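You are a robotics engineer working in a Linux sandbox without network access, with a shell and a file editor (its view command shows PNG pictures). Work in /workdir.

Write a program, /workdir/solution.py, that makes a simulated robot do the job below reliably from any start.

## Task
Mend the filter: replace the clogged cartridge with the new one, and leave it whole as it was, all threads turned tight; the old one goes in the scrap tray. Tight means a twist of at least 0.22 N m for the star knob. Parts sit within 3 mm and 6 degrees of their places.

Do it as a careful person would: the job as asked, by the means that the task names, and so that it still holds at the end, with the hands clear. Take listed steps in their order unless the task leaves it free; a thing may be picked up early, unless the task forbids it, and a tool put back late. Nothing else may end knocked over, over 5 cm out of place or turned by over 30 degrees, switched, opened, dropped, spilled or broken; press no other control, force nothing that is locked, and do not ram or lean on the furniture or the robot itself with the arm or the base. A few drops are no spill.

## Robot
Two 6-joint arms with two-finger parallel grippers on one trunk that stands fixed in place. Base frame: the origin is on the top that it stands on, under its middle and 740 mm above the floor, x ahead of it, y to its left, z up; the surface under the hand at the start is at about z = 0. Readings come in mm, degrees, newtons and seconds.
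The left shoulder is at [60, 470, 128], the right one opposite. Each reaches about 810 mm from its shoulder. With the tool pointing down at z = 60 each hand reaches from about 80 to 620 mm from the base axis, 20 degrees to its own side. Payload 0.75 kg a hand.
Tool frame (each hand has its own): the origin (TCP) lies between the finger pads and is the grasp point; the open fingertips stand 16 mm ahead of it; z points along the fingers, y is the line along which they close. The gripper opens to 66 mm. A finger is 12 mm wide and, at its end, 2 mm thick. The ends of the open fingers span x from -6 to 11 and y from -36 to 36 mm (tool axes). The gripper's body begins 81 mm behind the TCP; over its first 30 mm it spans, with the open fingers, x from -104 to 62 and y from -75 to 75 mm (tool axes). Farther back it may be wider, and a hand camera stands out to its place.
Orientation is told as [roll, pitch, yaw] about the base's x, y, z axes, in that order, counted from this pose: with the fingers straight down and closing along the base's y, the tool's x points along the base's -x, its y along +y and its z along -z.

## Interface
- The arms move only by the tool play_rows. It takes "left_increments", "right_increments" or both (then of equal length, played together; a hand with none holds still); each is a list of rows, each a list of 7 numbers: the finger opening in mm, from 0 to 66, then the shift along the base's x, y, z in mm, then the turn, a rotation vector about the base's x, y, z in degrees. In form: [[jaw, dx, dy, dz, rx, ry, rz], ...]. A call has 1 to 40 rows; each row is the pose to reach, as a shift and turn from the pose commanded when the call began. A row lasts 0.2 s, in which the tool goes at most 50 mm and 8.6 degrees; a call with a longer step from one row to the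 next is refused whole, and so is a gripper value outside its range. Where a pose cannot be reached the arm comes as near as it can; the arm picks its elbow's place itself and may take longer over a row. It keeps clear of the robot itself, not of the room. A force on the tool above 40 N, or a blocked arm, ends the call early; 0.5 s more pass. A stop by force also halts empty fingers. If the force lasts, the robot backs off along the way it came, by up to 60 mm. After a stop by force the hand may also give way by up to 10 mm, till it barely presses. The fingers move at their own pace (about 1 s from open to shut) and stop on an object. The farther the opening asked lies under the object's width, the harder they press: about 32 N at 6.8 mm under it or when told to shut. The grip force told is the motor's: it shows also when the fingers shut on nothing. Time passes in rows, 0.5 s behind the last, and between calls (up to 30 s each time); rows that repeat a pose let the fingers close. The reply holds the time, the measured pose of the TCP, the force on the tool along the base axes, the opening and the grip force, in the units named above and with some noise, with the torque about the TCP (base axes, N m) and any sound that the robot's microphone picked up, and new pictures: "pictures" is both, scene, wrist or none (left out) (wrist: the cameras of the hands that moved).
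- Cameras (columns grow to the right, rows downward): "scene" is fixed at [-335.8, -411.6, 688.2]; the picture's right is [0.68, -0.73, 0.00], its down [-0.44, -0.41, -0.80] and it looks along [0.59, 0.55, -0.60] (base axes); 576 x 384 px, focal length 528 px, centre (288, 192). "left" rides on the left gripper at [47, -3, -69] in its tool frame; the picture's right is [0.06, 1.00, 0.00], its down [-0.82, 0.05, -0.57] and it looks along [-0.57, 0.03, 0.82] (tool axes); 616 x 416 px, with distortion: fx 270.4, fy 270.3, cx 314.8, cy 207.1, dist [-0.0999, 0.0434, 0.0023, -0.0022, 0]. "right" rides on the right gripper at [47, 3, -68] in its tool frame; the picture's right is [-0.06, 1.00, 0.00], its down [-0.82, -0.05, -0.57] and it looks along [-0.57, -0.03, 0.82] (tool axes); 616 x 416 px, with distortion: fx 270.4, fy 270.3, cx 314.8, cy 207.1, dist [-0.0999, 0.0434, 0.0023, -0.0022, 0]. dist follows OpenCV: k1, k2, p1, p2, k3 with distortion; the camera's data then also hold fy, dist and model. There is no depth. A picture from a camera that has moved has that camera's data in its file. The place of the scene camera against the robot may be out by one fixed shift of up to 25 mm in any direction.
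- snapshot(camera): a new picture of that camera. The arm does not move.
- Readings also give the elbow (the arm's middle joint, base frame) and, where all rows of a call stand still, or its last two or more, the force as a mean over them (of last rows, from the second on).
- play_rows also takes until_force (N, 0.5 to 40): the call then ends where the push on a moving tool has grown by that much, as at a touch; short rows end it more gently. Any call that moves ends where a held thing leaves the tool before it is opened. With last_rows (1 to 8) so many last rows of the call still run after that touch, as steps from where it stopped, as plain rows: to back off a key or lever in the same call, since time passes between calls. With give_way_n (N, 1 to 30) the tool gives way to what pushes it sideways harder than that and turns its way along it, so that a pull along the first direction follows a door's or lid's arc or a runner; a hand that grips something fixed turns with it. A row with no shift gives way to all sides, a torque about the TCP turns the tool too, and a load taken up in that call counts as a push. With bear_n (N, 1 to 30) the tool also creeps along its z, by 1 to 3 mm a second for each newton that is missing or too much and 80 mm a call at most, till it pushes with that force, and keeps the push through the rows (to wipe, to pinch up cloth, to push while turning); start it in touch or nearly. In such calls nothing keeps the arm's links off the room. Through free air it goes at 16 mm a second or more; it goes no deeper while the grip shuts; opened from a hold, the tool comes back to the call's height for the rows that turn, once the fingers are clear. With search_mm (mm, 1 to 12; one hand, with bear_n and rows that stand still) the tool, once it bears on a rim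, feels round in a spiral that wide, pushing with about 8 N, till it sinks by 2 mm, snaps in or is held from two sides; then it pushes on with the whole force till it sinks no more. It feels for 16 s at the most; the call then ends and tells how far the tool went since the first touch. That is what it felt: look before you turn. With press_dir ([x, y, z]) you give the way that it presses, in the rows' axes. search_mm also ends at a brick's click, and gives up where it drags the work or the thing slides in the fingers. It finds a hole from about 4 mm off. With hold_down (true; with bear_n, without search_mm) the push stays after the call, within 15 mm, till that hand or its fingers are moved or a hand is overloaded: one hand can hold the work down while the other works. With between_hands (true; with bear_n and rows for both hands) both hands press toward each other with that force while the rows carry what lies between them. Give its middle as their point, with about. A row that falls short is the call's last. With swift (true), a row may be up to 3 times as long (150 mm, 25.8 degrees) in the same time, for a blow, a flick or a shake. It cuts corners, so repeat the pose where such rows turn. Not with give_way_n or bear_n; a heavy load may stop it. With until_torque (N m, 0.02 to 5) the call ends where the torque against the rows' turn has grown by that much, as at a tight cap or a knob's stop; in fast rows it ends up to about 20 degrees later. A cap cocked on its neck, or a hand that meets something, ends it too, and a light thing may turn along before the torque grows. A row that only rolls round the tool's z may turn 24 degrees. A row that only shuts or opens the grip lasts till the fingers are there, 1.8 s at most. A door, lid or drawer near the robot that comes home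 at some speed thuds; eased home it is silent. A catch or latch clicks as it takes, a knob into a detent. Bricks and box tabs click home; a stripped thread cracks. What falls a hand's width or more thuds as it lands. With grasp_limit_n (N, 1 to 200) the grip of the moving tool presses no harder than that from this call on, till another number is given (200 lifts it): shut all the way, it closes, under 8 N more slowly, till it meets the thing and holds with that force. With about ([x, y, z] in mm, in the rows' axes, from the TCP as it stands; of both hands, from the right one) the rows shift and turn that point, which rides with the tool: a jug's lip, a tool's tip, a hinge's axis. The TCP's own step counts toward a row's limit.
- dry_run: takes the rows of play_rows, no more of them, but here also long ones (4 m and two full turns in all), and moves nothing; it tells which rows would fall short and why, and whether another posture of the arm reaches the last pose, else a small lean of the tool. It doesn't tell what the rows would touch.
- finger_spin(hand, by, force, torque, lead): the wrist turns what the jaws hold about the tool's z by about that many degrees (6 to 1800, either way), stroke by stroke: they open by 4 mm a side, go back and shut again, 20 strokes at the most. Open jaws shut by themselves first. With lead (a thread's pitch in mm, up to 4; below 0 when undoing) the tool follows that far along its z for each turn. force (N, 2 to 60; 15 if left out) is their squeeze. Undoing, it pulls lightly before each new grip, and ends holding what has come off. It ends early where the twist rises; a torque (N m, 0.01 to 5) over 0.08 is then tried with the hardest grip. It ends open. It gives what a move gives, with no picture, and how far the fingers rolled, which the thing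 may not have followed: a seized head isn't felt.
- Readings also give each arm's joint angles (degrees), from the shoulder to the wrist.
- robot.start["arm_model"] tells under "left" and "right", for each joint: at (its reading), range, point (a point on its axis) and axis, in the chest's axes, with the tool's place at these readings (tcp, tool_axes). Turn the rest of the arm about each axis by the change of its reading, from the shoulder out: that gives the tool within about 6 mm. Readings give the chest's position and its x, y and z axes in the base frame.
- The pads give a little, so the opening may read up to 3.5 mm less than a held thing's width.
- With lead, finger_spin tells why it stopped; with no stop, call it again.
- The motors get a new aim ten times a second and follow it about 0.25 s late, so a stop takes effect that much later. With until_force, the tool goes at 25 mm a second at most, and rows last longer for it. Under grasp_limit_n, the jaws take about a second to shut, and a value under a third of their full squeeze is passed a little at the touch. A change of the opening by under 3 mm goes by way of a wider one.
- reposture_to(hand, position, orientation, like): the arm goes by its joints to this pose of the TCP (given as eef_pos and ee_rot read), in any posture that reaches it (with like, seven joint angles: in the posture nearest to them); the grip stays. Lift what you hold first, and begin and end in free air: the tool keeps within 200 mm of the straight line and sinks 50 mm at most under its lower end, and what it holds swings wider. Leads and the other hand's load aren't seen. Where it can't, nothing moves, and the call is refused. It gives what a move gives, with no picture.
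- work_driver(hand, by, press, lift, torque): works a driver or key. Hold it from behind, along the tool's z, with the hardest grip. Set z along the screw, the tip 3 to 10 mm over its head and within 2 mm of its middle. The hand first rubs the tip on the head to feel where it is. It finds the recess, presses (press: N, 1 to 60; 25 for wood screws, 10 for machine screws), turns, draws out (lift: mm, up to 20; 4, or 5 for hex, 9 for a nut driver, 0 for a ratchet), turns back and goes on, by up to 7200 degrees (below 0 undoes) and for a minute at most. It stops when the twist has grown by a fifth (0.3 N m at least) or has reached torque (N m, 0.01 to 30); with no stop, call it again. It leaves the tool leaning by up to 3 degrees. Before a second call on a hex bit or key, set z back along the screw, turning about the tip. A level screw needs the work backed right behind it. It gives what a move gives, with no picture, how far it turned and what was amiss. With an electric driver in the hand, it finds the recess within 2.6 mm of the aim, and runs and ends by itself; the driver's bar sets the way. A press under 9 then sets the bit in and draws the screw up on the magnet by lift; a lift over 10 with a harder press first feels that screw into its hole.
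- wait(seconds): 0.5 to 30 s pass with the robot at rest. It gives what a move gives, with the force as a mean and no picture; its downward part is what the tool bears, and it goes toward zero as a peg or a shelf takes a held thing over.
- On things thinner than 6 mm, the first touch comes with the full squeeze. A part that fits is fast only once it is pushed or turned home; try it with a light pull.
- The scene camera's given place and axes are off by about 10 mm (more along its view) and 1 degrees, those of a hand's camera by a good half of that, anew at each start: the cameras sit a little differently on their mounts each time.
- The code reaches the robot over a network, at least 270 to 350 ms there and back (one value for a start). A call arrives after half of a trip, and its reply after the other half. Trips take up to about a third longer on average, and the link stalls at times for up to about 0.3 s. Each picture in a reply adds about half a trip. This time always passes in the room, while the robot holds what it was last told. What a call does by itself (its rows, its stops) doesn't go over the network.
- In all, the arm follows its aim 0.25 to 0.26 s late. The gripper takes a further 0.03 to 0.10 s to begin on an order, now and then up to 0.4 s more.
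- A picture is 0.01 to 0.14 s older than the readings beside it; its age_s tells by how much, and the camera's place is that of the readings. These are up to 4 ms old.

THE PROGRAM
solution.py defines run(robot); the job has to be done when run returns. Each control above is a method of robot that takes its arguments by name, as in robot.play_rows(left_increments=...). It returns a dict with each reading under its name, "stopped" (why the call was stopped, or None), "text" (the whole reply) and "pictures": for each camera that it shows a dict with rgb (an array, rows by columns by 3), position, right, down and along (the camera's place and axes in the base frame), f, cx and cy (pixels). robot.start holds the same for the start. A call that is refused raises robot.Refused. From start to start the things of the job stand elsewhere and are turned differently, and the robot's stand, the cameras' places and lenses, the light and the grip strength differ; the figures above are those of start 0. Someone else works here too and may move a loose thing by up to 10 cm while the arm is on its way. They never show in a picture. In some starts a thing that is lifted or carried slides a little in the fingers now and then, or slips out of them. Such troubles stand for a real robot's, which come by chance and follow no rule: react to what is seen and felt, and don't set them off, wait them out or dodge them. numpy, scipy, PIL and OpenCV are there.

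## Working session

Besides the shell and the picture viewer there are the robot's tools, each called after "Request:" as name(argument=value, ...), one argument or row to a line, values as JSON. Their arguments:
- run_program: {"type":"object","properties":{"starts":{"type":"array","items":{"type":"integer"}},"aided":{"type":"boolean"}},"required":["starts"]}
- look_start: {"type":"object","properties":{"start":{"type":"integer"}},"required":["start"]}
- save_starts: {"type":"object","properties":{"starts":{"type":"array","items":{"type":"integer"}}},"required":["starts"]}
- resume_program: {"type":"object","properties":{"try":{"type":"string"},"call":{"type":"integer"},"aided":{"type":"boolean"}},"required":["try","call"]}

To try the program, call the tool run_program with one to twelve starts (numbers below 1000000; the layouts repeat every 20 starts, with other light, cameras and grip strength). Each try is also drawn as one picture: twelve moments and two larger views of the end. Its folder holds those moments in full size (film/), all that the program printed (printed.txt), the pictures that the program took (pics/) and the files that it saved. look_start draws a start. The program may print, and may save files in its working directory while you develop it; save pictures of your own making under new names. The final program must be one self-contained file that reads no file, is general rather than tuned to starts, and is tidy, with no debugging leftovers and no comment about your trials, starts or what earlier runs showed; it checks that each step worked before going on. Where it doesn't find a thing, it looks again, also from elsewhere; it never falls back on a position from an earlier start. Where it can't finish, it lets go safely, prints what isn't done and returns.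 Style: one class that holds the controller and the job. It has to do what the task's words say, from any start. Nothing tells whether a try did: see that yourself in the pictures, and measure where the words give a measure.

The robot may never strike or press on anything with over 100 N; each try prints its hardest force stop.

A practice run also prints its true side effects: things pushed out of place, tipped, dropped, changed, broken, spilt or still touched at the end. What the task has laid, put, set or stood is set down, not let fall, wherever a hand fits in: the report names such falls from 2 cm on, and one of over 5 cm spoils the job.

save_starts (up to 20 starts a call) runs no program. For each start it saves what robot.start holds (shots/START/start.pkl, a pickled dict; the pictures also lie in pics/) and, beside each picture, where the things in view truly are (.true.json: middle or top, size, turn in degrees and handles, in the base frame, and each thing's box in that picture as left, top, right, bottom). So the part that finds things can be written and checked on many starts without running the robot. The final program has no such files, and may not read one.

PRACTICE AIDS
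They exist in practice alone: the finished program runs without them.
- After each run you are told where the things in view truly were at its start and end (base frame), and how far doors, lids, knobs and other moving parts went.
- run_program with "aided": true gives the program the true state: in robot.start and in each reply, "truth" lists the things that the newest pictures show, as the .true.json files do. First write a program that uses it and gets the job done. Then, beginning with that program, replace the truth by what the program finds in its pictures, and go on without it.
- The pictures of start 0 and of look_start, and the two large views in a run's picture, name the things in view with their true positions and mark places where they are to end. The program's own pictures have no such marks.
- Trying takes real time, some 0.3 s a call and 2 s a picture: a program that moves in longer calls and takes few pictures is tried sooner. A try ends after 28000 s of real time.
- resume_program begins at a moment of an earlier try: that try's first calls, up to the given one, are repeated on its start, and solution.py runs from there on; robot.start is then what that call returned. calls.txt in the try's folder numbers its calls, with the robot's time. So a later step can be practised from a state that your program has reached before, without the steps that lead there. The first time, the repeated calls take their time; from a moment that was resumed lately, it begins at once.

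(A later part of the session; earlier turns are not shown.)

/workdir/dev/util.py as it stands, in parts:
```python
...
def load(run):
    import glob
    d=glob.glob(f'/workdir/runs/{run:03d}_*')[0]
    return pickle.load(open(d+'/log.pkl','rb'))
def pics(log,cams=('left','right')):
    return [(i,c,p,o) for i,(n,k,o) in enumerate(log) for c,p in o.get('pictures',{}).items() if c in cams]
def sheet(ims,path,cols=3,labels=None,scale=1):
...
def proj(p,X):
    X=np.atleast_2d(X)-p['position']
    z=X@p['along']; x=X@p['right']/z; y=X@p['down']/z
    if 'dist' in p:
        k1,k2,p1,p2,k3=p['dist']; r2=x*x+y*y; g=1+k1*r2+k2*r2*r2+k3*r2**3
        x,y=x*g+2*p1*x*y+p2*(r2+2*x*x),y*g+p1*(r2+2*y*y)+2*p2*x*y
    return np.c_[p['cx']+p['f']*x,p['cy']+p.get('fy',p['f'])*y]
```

View /tmp/a.png

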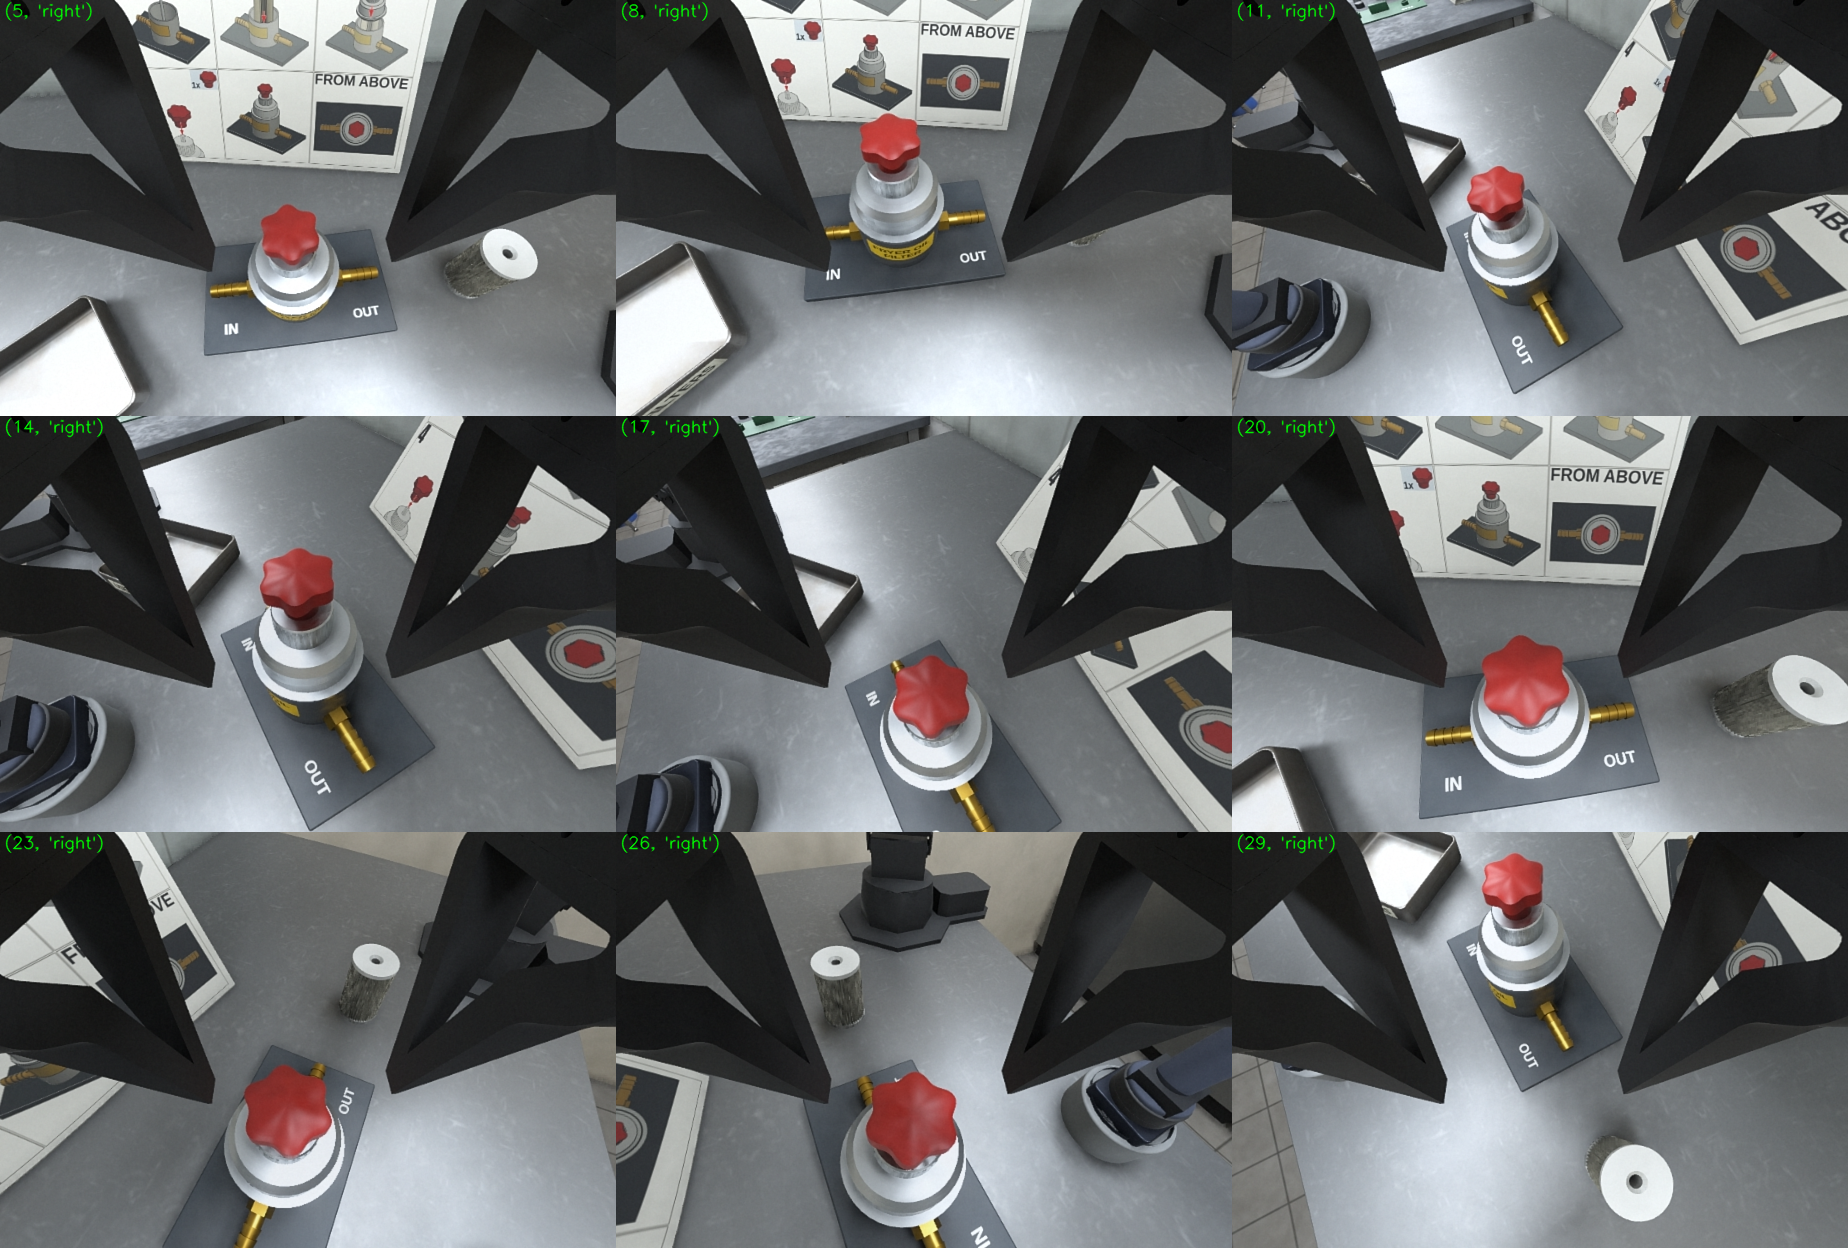

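View /tmp/b.png

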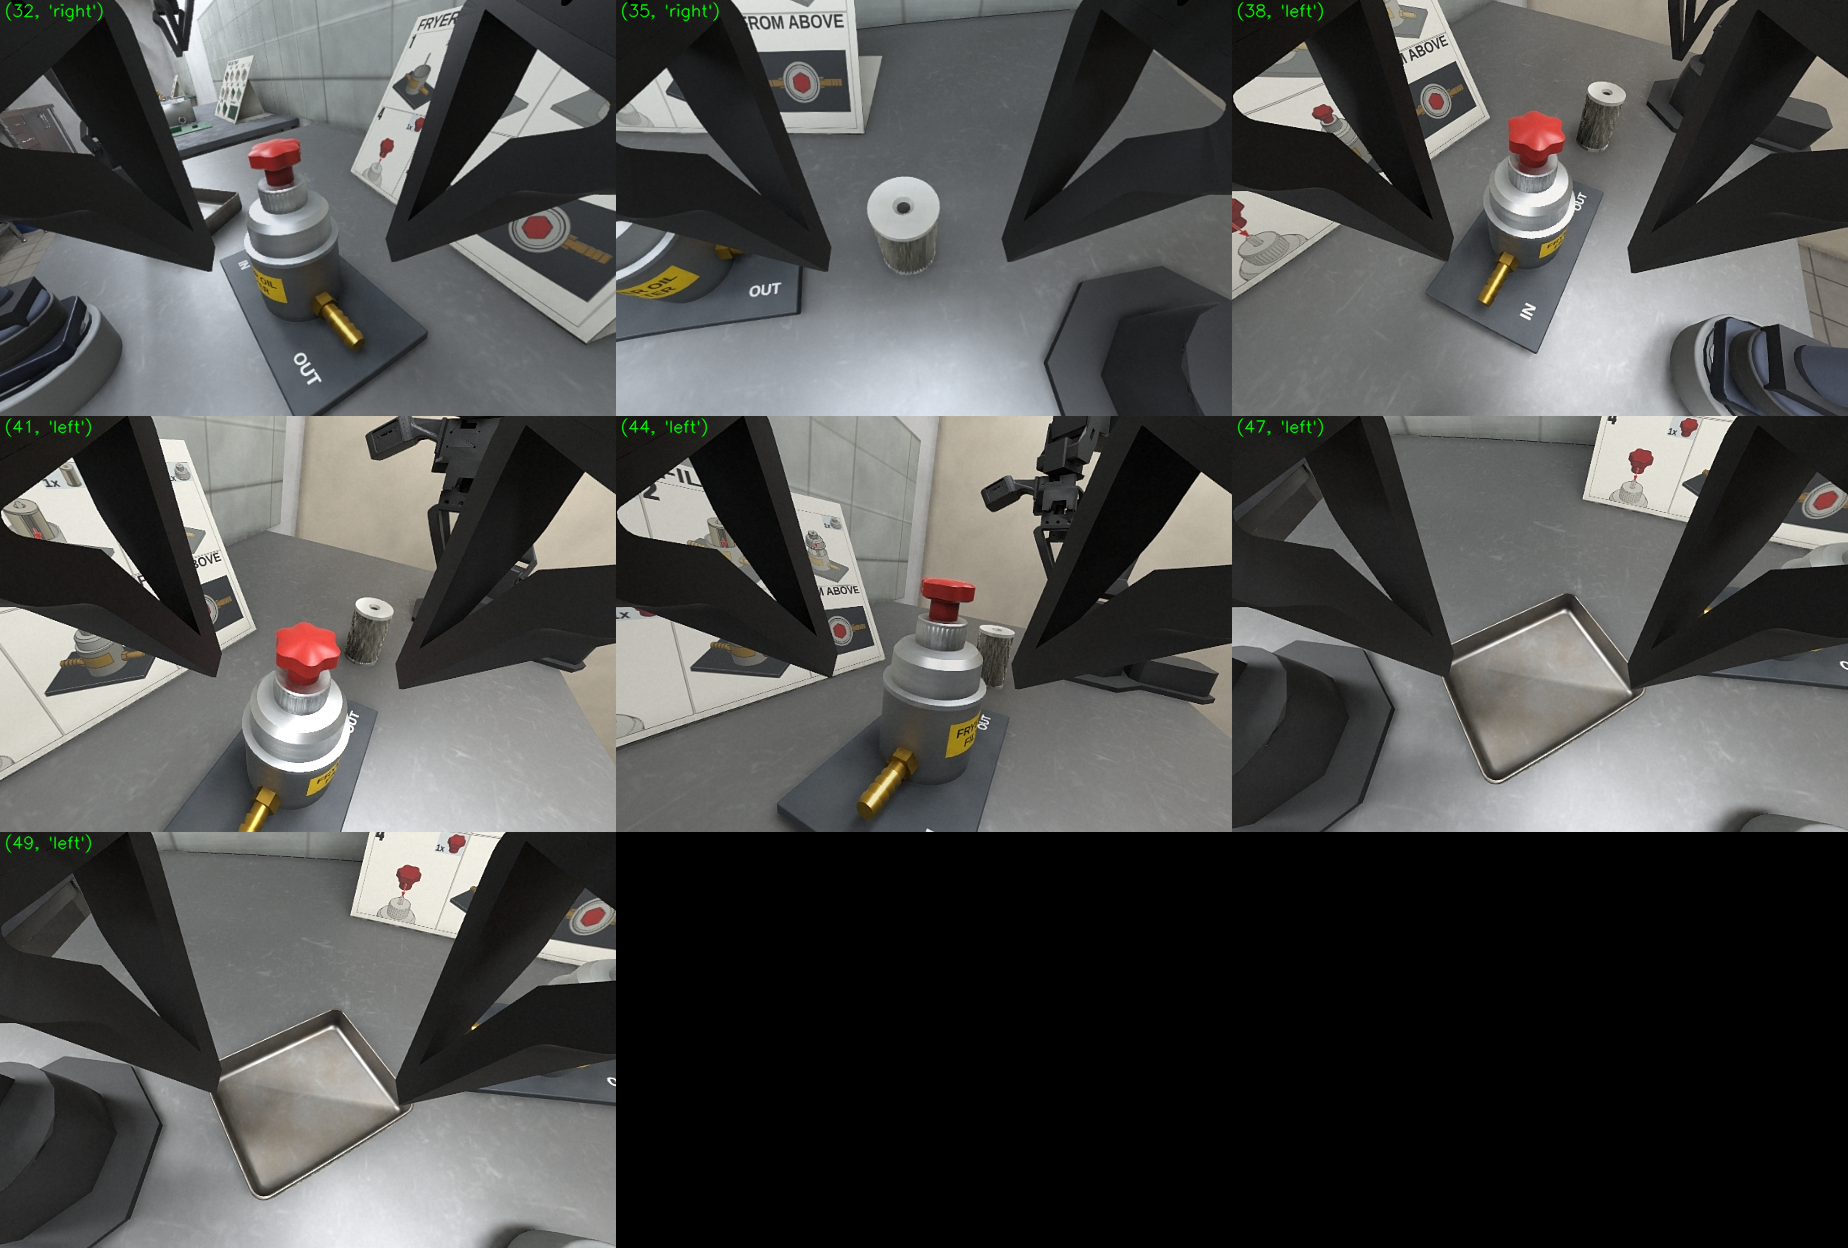

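```bash
cd /workdir/dev; cat >> util.py <<'EOF'
def circ(c,r,z,n=48):
    a=np.linspace(0,2*np.pi,n+1); return np.c_[c[0]+r*np.cos(a),c[1]+r*np.sin(a),np.full(n+1,z)]
def poly(pts,n=10):
    pts=np.array(pts,float); return np.vstack([np.linspace(pts[i],pts[(i+1)%len(pts)],n) for i in range(len(pts))])
def draw(im,uv,col=(0,255,0),s=1):
    uv=np.clip(np.nan_to_num(uv),-3000,3000)
    cv2.polylines(im,[np.round(((uv+.5)*s-.5)*16).astype(np.int32)],False,col,1,cv2.LINE_AA,4)
EOF
python3 -c "
from util import *
P=pics(load(2))[2:]
ims=[]
for i,c,p,o in [P[k] for k in (0,2,3,5,6,7,9,11,13)]:
    im=p['rgb'].copy()
    draw(im,proj(p,poly([[175,-160,10],[305,-160,10],[305,60,10],[175,60,10]])))
    draw(im,proj(p,circ((240,-50),22,170)));draw(im,proj(p,circ((240,-50),44,84)))
    ims.append(im[::-1,::-1])
sheet(ims,'/tmp/a.png',3)
sheet([P[13][2]['rgb'][::-1,::-1][140:416,150:420],P[9][2]['rgb'][::-1,::-1][120:396,180:450]],'/tmp/b.png',2,scale=3.5)
"
```

```text
(no output)
```

View /tmp/a.png

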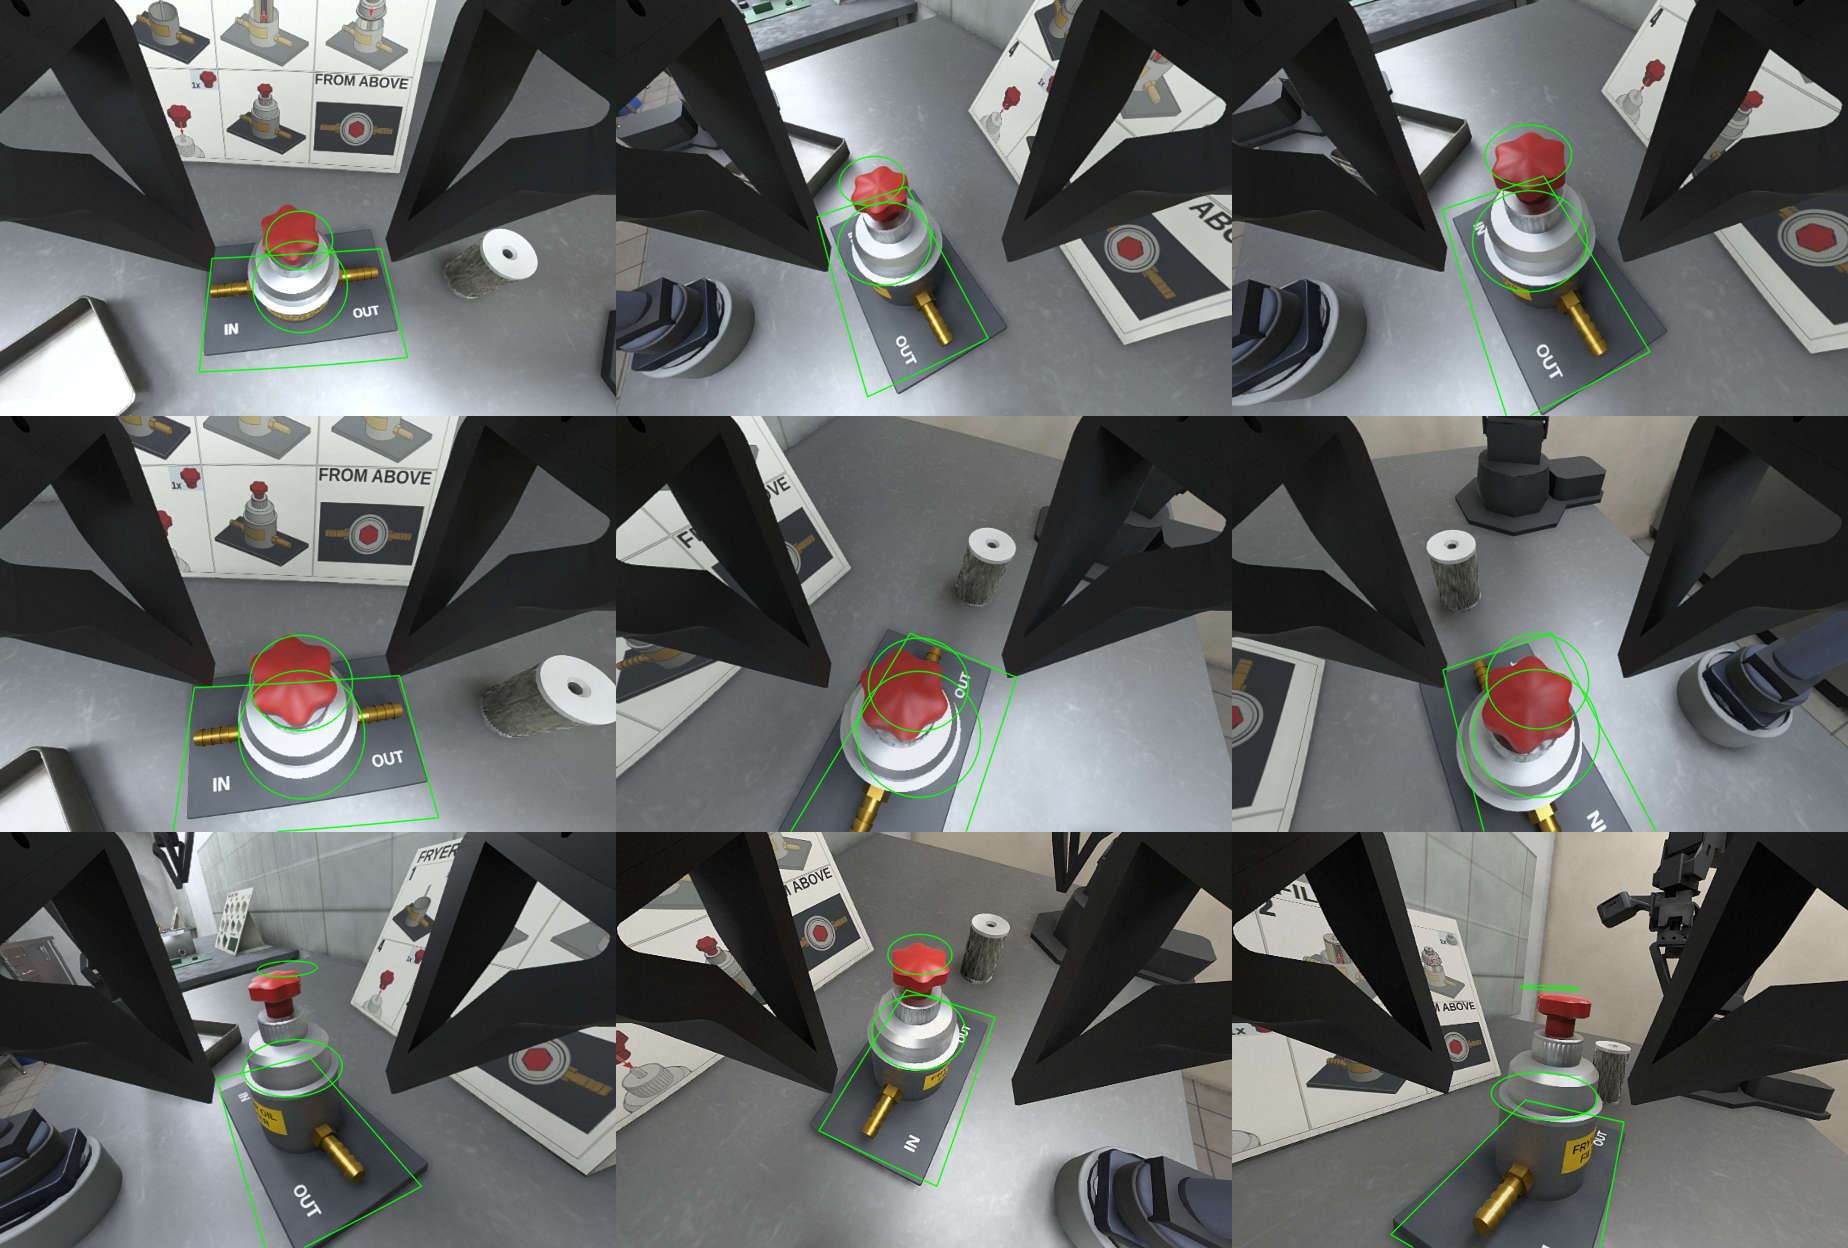

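View /tmp/b.png

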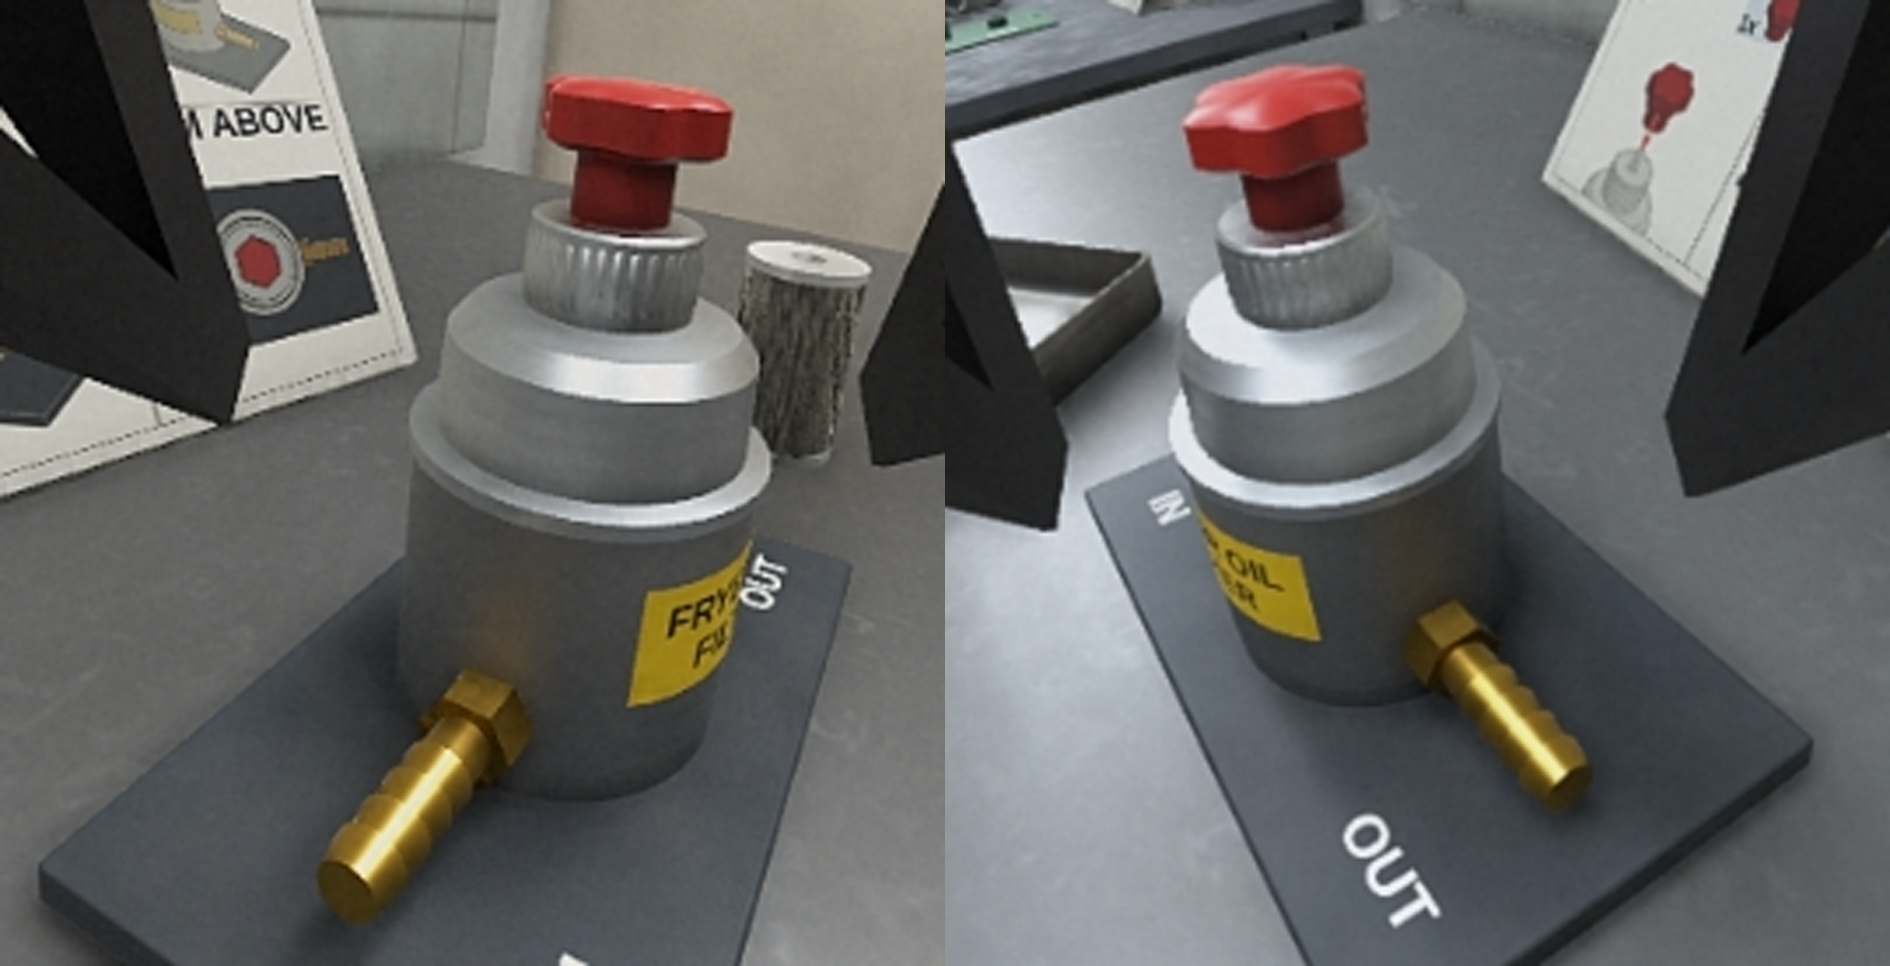

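```bash
cd /workdir/dev; cat > fit0.py <<'EOF'
from util import *
from scipy.spatial.transform import Rotation as Rot
from scipy.optimize import least_squares
from scipy import ndimage as ndi
from base import rpy2R,R2rpy
def moved(p,x,piv):
    R=Rot.from_rotvec(x[3:6],degrees=True).as_matrix()
    q=dict(p); q['position']=piv+R@(p['position']-piv)+x[:3]
    for k in('right','down','along'): q[k]=R@p[k]
    return q
G0=dict(pz=10,r0=19.6,r6=2.3,r12=0.2,zt=170,zb=160,ph=0,fr=44,fz=82)
def star(a,g): return g['r0']+g['r6']*np.cos(6*a)+g['r12']*np.cos(12*a)
def model(c,g):
    X=[];N=[];K=[]
    for (a,b,n) in [((-65,-110),(65,-110),(0,-1)),((65,-110),(65,110),(1,0)),((65,110),(-65,110),(0,1)),((-65,110),(-65,-110),(-1,0))]:
        m=20 if n[0]==0 else 34
        for t in (np.arange(m)+.5)/m:
            for z,k in((g['pz'],0),(0,1)):
                X.append([c[0]+a[0]+(b[0]-a[0])*t,c[1]+a[1]+(b[1]-a[1])*t,z]);N.append([*n,0]);K.append(k)
    a=np.linspace(0,2*np.pi,72,endpoint=False)
    for z,k in((g['zt'],2),(g['zb'],3)):
        f=lambda a:np.c_[star(a,g)*np.cos(a+np.radians(g['ph'])),star(a,g)*np.sin(a+np.radians(g['ph']))]
        P=f(a);T=f(a+1e-3)-P;T/=np.linalg.norm(T,axis=1)[:,None]
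        X+=list(np.c_[P+c,np.full(72,z)]);N+=list(np.c_[T[:,1],-T[:,0],0*a]);K+=[k]*72
    return np.array(X),np.array(N,float),np.array(K)
def hidden(X,cam,c,discs):
    h=np.zeros(len(X),bool)
    for r,z in discs:
        t=(z-X[:,2])/(cam[2]-X[:,2]); Q=X+(cam-X)*t[:,None]
        h|=(np.hypot(Q[:,0]-c[0],Q[:,1]-c[1])<r)&(t>0)
    return h
DISCS=[(47,z) for z in range(11,86,8)]+[(41,z) for z in(95,105,112)]+[(24,z) for z in range(120,173,6)]
def chans(p):
    f=p['rgb'].astype(np.float32)
    gray=cv2.GaussianBlur(f.mean(2),(0,0),0.7)
    red=cv2.GaussianBlur(f[...,0]-f[...,1:].mean(2),(0,0),0.7)
    dark=ndi.binary_dilation(ndi.binary_opening(gray<38,iterations=2),iterations=4)
    return np.log(gray+15)*100,-red,dark
def samp(im,uv): return ndi.map_coordinates(im,[uv[...,1],uv[...,0]],order=1,mode='nearest')
def setup(q,c,g,dark):
    X,N,K=model(c,g)
    uv=proj(q,X); T=np.cross([0,0,1.],N); t=proj(q,X+T*.1)-uv; n=np.c_[t[:,1],-t[:,0]]; n/=np.linalg.norm(n,axis=1)[:,None]
    n*=np.sign(((proj(q,X+.1*N)-uv)*n).sum(1))[:,None]
    face=((q['position']-X)*N).sum(1)>0
    ok=np.where(K%2==0,~face,face)&((K>=2)|~hidden(X,q['position'],c,DISCS))
    ok&=(uv[:,0]>3)&(uv[:,0]<612)&(uv[:,1]>3)&(uv[:,1]<412)&(samp(dark.astype(float),uv)<.5)
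    return X,K,uv,n,ok
def match(q,c,g,ch,R):
    X,K,uv,n,ok=setup(q,c,g,ch[2])
    s=np.arange(-R-1,R+1.01,.5)
    P=uv[:,None]+n[:,None]*s[None,:,None]
    pr=np.where((K<2)[:,None],samp(ch[0],P),samp(ch[1],P))
    d=(pr[:,2:]-pr[:,:-2]); s=s[1:-1]
    j=np.clip(d.argmax(1),1,len(s)-2); i=np.arange(len(j))
    a,b,e=d[i,j-1],d[i,j],d[i,j+1]
    ok&=(b>=a)&(b>=e)&(b>np.where(K<2,2,12))
    off=s[j]+.5*np.clip(.5*(a-e)/np.minimum(a-2*b+e,-1e-6),-1,1)
    return ok,uv+n*off[:,None],n
def fit(p,piv,c,g):
    ch=chans(p); best=None
    m=ch[1]<-50; L,_=ndi.label(m); k=np.argmax(np.bincount(L.ravel())[1:])+1; cen=np.array(ndi.center_of_mass(L==k))[::-1]
    kn=np.array([*c,165.])
    x0=least_squares(lambda x:np.r_[proj(moved(p,np.r_[x,0,0,0],piv),kn)[0]-cen,x*.01],np.zeros(3)).x
    for rx in(-4,0,4):
      for ry in(-4,0,4):
        R=Rot.from_rotvec([rx,ry,0],degrees=True).as_matrix()
        x=np.r_[R@(piv+x0-kn)+kn-piv,rx,ry,0]
        for Rr in(14,10,6,3,2):
            ok,tg,n=match(moved(p,x,piv),c,g,ch,Rr); X=model(c,g)[0][ok]
            f=lambda x:np.r_[((proj(moved(p,x,piv),X)-tg[ok])*n[ok]).sum(1),x*.02]
            x=least_squares(f,x,loss='cauchy',f_scale=Rr/4,max_nfev=15).x
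        sc=(np.abs(f(x)[:-6])<.8).sum()
        if best is None or sc>best[0]: best=(sc,x,ok.sum())
    return best[1],ch,best
if __name__=='__main__':
    log=load(2);P=pics(log)[2:]; c=np.array([240.,-50]); g=dict(G0)
    P=[P[k] for k in (0,1,2,3,4,5,6,7,8,9,11,12)]
    S=[]
    for i,h,p,o in P:
        piv=np.array(o[h+'_eef_pos']); x,ch,b=fit(p,piv,c,g); S.append([p,piv,x,ch]); print(i,h,x,b[0],b[2])
    keys=['pz','r0','r6','r12','zt','zb','ph']
    for it in range(3):
        M=[match(moved(p,x,piv),c,g,ch,2) for p,piv,x,ch in S]
        def f(v):
            gg={**g,**dict(zip(keys,v))}; X=model(c,gg)[0]; xs=v[len(keys):].reshape(-1,6)
            return np.concatenate([((proj(moved(s[0],x,s[1]),X[ok])-tg[ok])*n[ok]).sum(1) for s,x,(ok,tg,n) in zip(S,xs,M)])
        r=least_squares(f,np.r_[[g[k] for k in keys],np.concatenate([s[2] for s in S])],loss='cauchy',f_scale=.5,max_nfev=30)
        g.update(zip(keys,r.x))
        for s,x in zip(S,r.x[len(keys):].reshape(-1,6)): s[2]=x
        print({k:round(float(v),2) for k,v in g.items()},np.median(np.abs(r.fun)))
    ims=[]
    for (i,h,p,o),s,(ok,tg,n) in zip(P,S,M):
        print(i,h,s[2],o[h+'_joint angles'],o[h+'_eef_pos'])
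        q=moved(p,s[2],s[1]); im=p['rgb'].copy()
        for u in tg[ok]: cv2.circle(im,tuple(np.round(u).astype(int)),1,(0,255,0),-1)
        for r_,z in[(44,83),(20,142)]:draw(im,proj(q,circ(c,r_,z)),(0,0,255))
        draw(im,proj(q,circ((225,-269),27,90)),(0,0,255))
        ims.append(im[::-1,::-1])
    sheet(ims,'/tmp/a.png',3); pickle.dump((P,S,g),open('fit0.pkl','wb'))
EOF
time python3 fit0.py
```

```text
5 right [-0.01 -5.19  7.42  0.83  5.1  -3.39] 144 159
8 right [-0.95 -5.73  9.78  0.35  5.48 -4.19] 111 128
11 right [-3.54 -1.54  8.72  1.67  4.74 -4.28] 143 147
14 right [-2.83 -2.17  8.29  1.23  5.01 -4.94] 117 135
17 right [-1.83 -4.29  7.61  1.55  4.76 -3.89] 112 134
20 right [-0.86 -4.67  7.36  1.29  4.98 -4.19] 131 153
23 right [-1.12 -6.03  7.08  1.37  5.11 -4.1 ] 116 135
26 right [-2.37 -6.18  7.4   1.5   5.1  -4.24] 95 115
29 right [-2.74  1.13  8.97  0.88  4.1  -4.57] 124 137
32 right [-2.02 -5.63  9.96  1.51  6.18 -5.73] 101 120
38 left [ 0.34 -1.57  7.81 -0.72  3.65  2.36] 118 129
41 left [ 0.34  0.83  7.5  -0.91  4.1   2.61] 84 103
{'pz': 6.23, 'r0': 19.86, 'r6': 1.85, 'r12': -0.0, 'zt': 164.15, 'zb': 154.16, 'ph': -0.02, 'fr': 44.0, 'fz': 82.0} 0.11295384498004189
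{'pz': 6.8, 'r0': 19.87, 'r6': 1.85, 'r12': -0.0, 'zt': 164.65, 'zb': 154.69, 'ph': -0.0, 'fr': 44.0, 'fz': 82.0} 0.10182913535615853
{'pz': 6.67, 'r0': 19.88, 'r6': 1.85, 'r12': -0.0, 'zt': 164.49, 'zb': 154.52, 'ph': -0.0, 'fr': 44.0, 'fz': 82.0} 0.1037851059329934
5 right [-1.63 -5.18  3.73  0.84  4.72 -3.39] [71.5, 18.5, 0.0, 58.8, 0.0, 102.6, 71.6] [201.4, -48.3, 259.8]
8 right [-1.96 -5.62  3.83  0.25  4.92 -4.24] [78.0, 13.9, 0.0, 73.2, 0.0, 92.9, 77.9] [149.5, -50.1, 220.3]
11 right [-3.89 -3.62  4.06  2.2   4.67 -4.25] [62.0, 4.7, 0.0, 82.0, 0.1, 93.2, -8.1] [239.9, -130.7, 239.6]
14 right [-3.78 -3.87  3.84  1.7   4.75 -4.91] [66.4, 8.6, 0.0, 84.9, 0.0, 86.7, -3.6] [221.0, -100.9, 197.8]
17 right [-2.08 -5.03  4.09  1.72  4.7  -3.85] [66.9, 20.8, 0.0, 61.1, -0.1, 98.3, -3.1] [239.9, -48.2, 229.7]
20 right [-1.66 -4.68  3.96  1.3   4.77 -4.2 ] [66.6, 19.7, 0.0, 66.6, 0.3, 93.6, 66.7] [240.9, -50.0, 210.0]
23 right [-1.42 -5.16  3.94  1.21  5.02 -4.1 ] [66.6, 19.6, 0.0, 66.2, 0.2, 93.6, 126.8] [241.3, -49.3, 213.4]
26 right [-1.77 -5.6   3.79  1.34  5.26 -4.23] [66.6, 19.7, 0.0, 66.6, -0.3, 93.3, 175.0] [243.0, -49.8, 209.7]
29 right [-3.57 -0.6   3.45  1.42  3.86 -4.49] [65.9, 7.8, 0.0, 84.1, -1.7, 108.1, -4.6] [200.2, -169.7, 219.7]
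32 right [-2.45 -5.39  3.28  2.04  5.87 -5.58] [63.1, -20.1, 0.0, 123.4, 3.9, 51.7, -8.2] [199.5, -171.5, 180.5]
38 left [-0.65  0.18  2.26 -1.3   3.36  2.3 ] [71.6, 17.1, 0.0, 69.2, 0.1, 93.9, 1.1] [199.6, 49.1, 216.9]
41 left [-0.42  3.05  2.75 -1.47  3.84  2.42] [70.9, 11.7, 0.0, 78.8, -0.3, 69.5, 0.9] [220.2, 9.5, 219.4]
real	0m10.143s
user	0m12.793s
sys	0m0.216s
```

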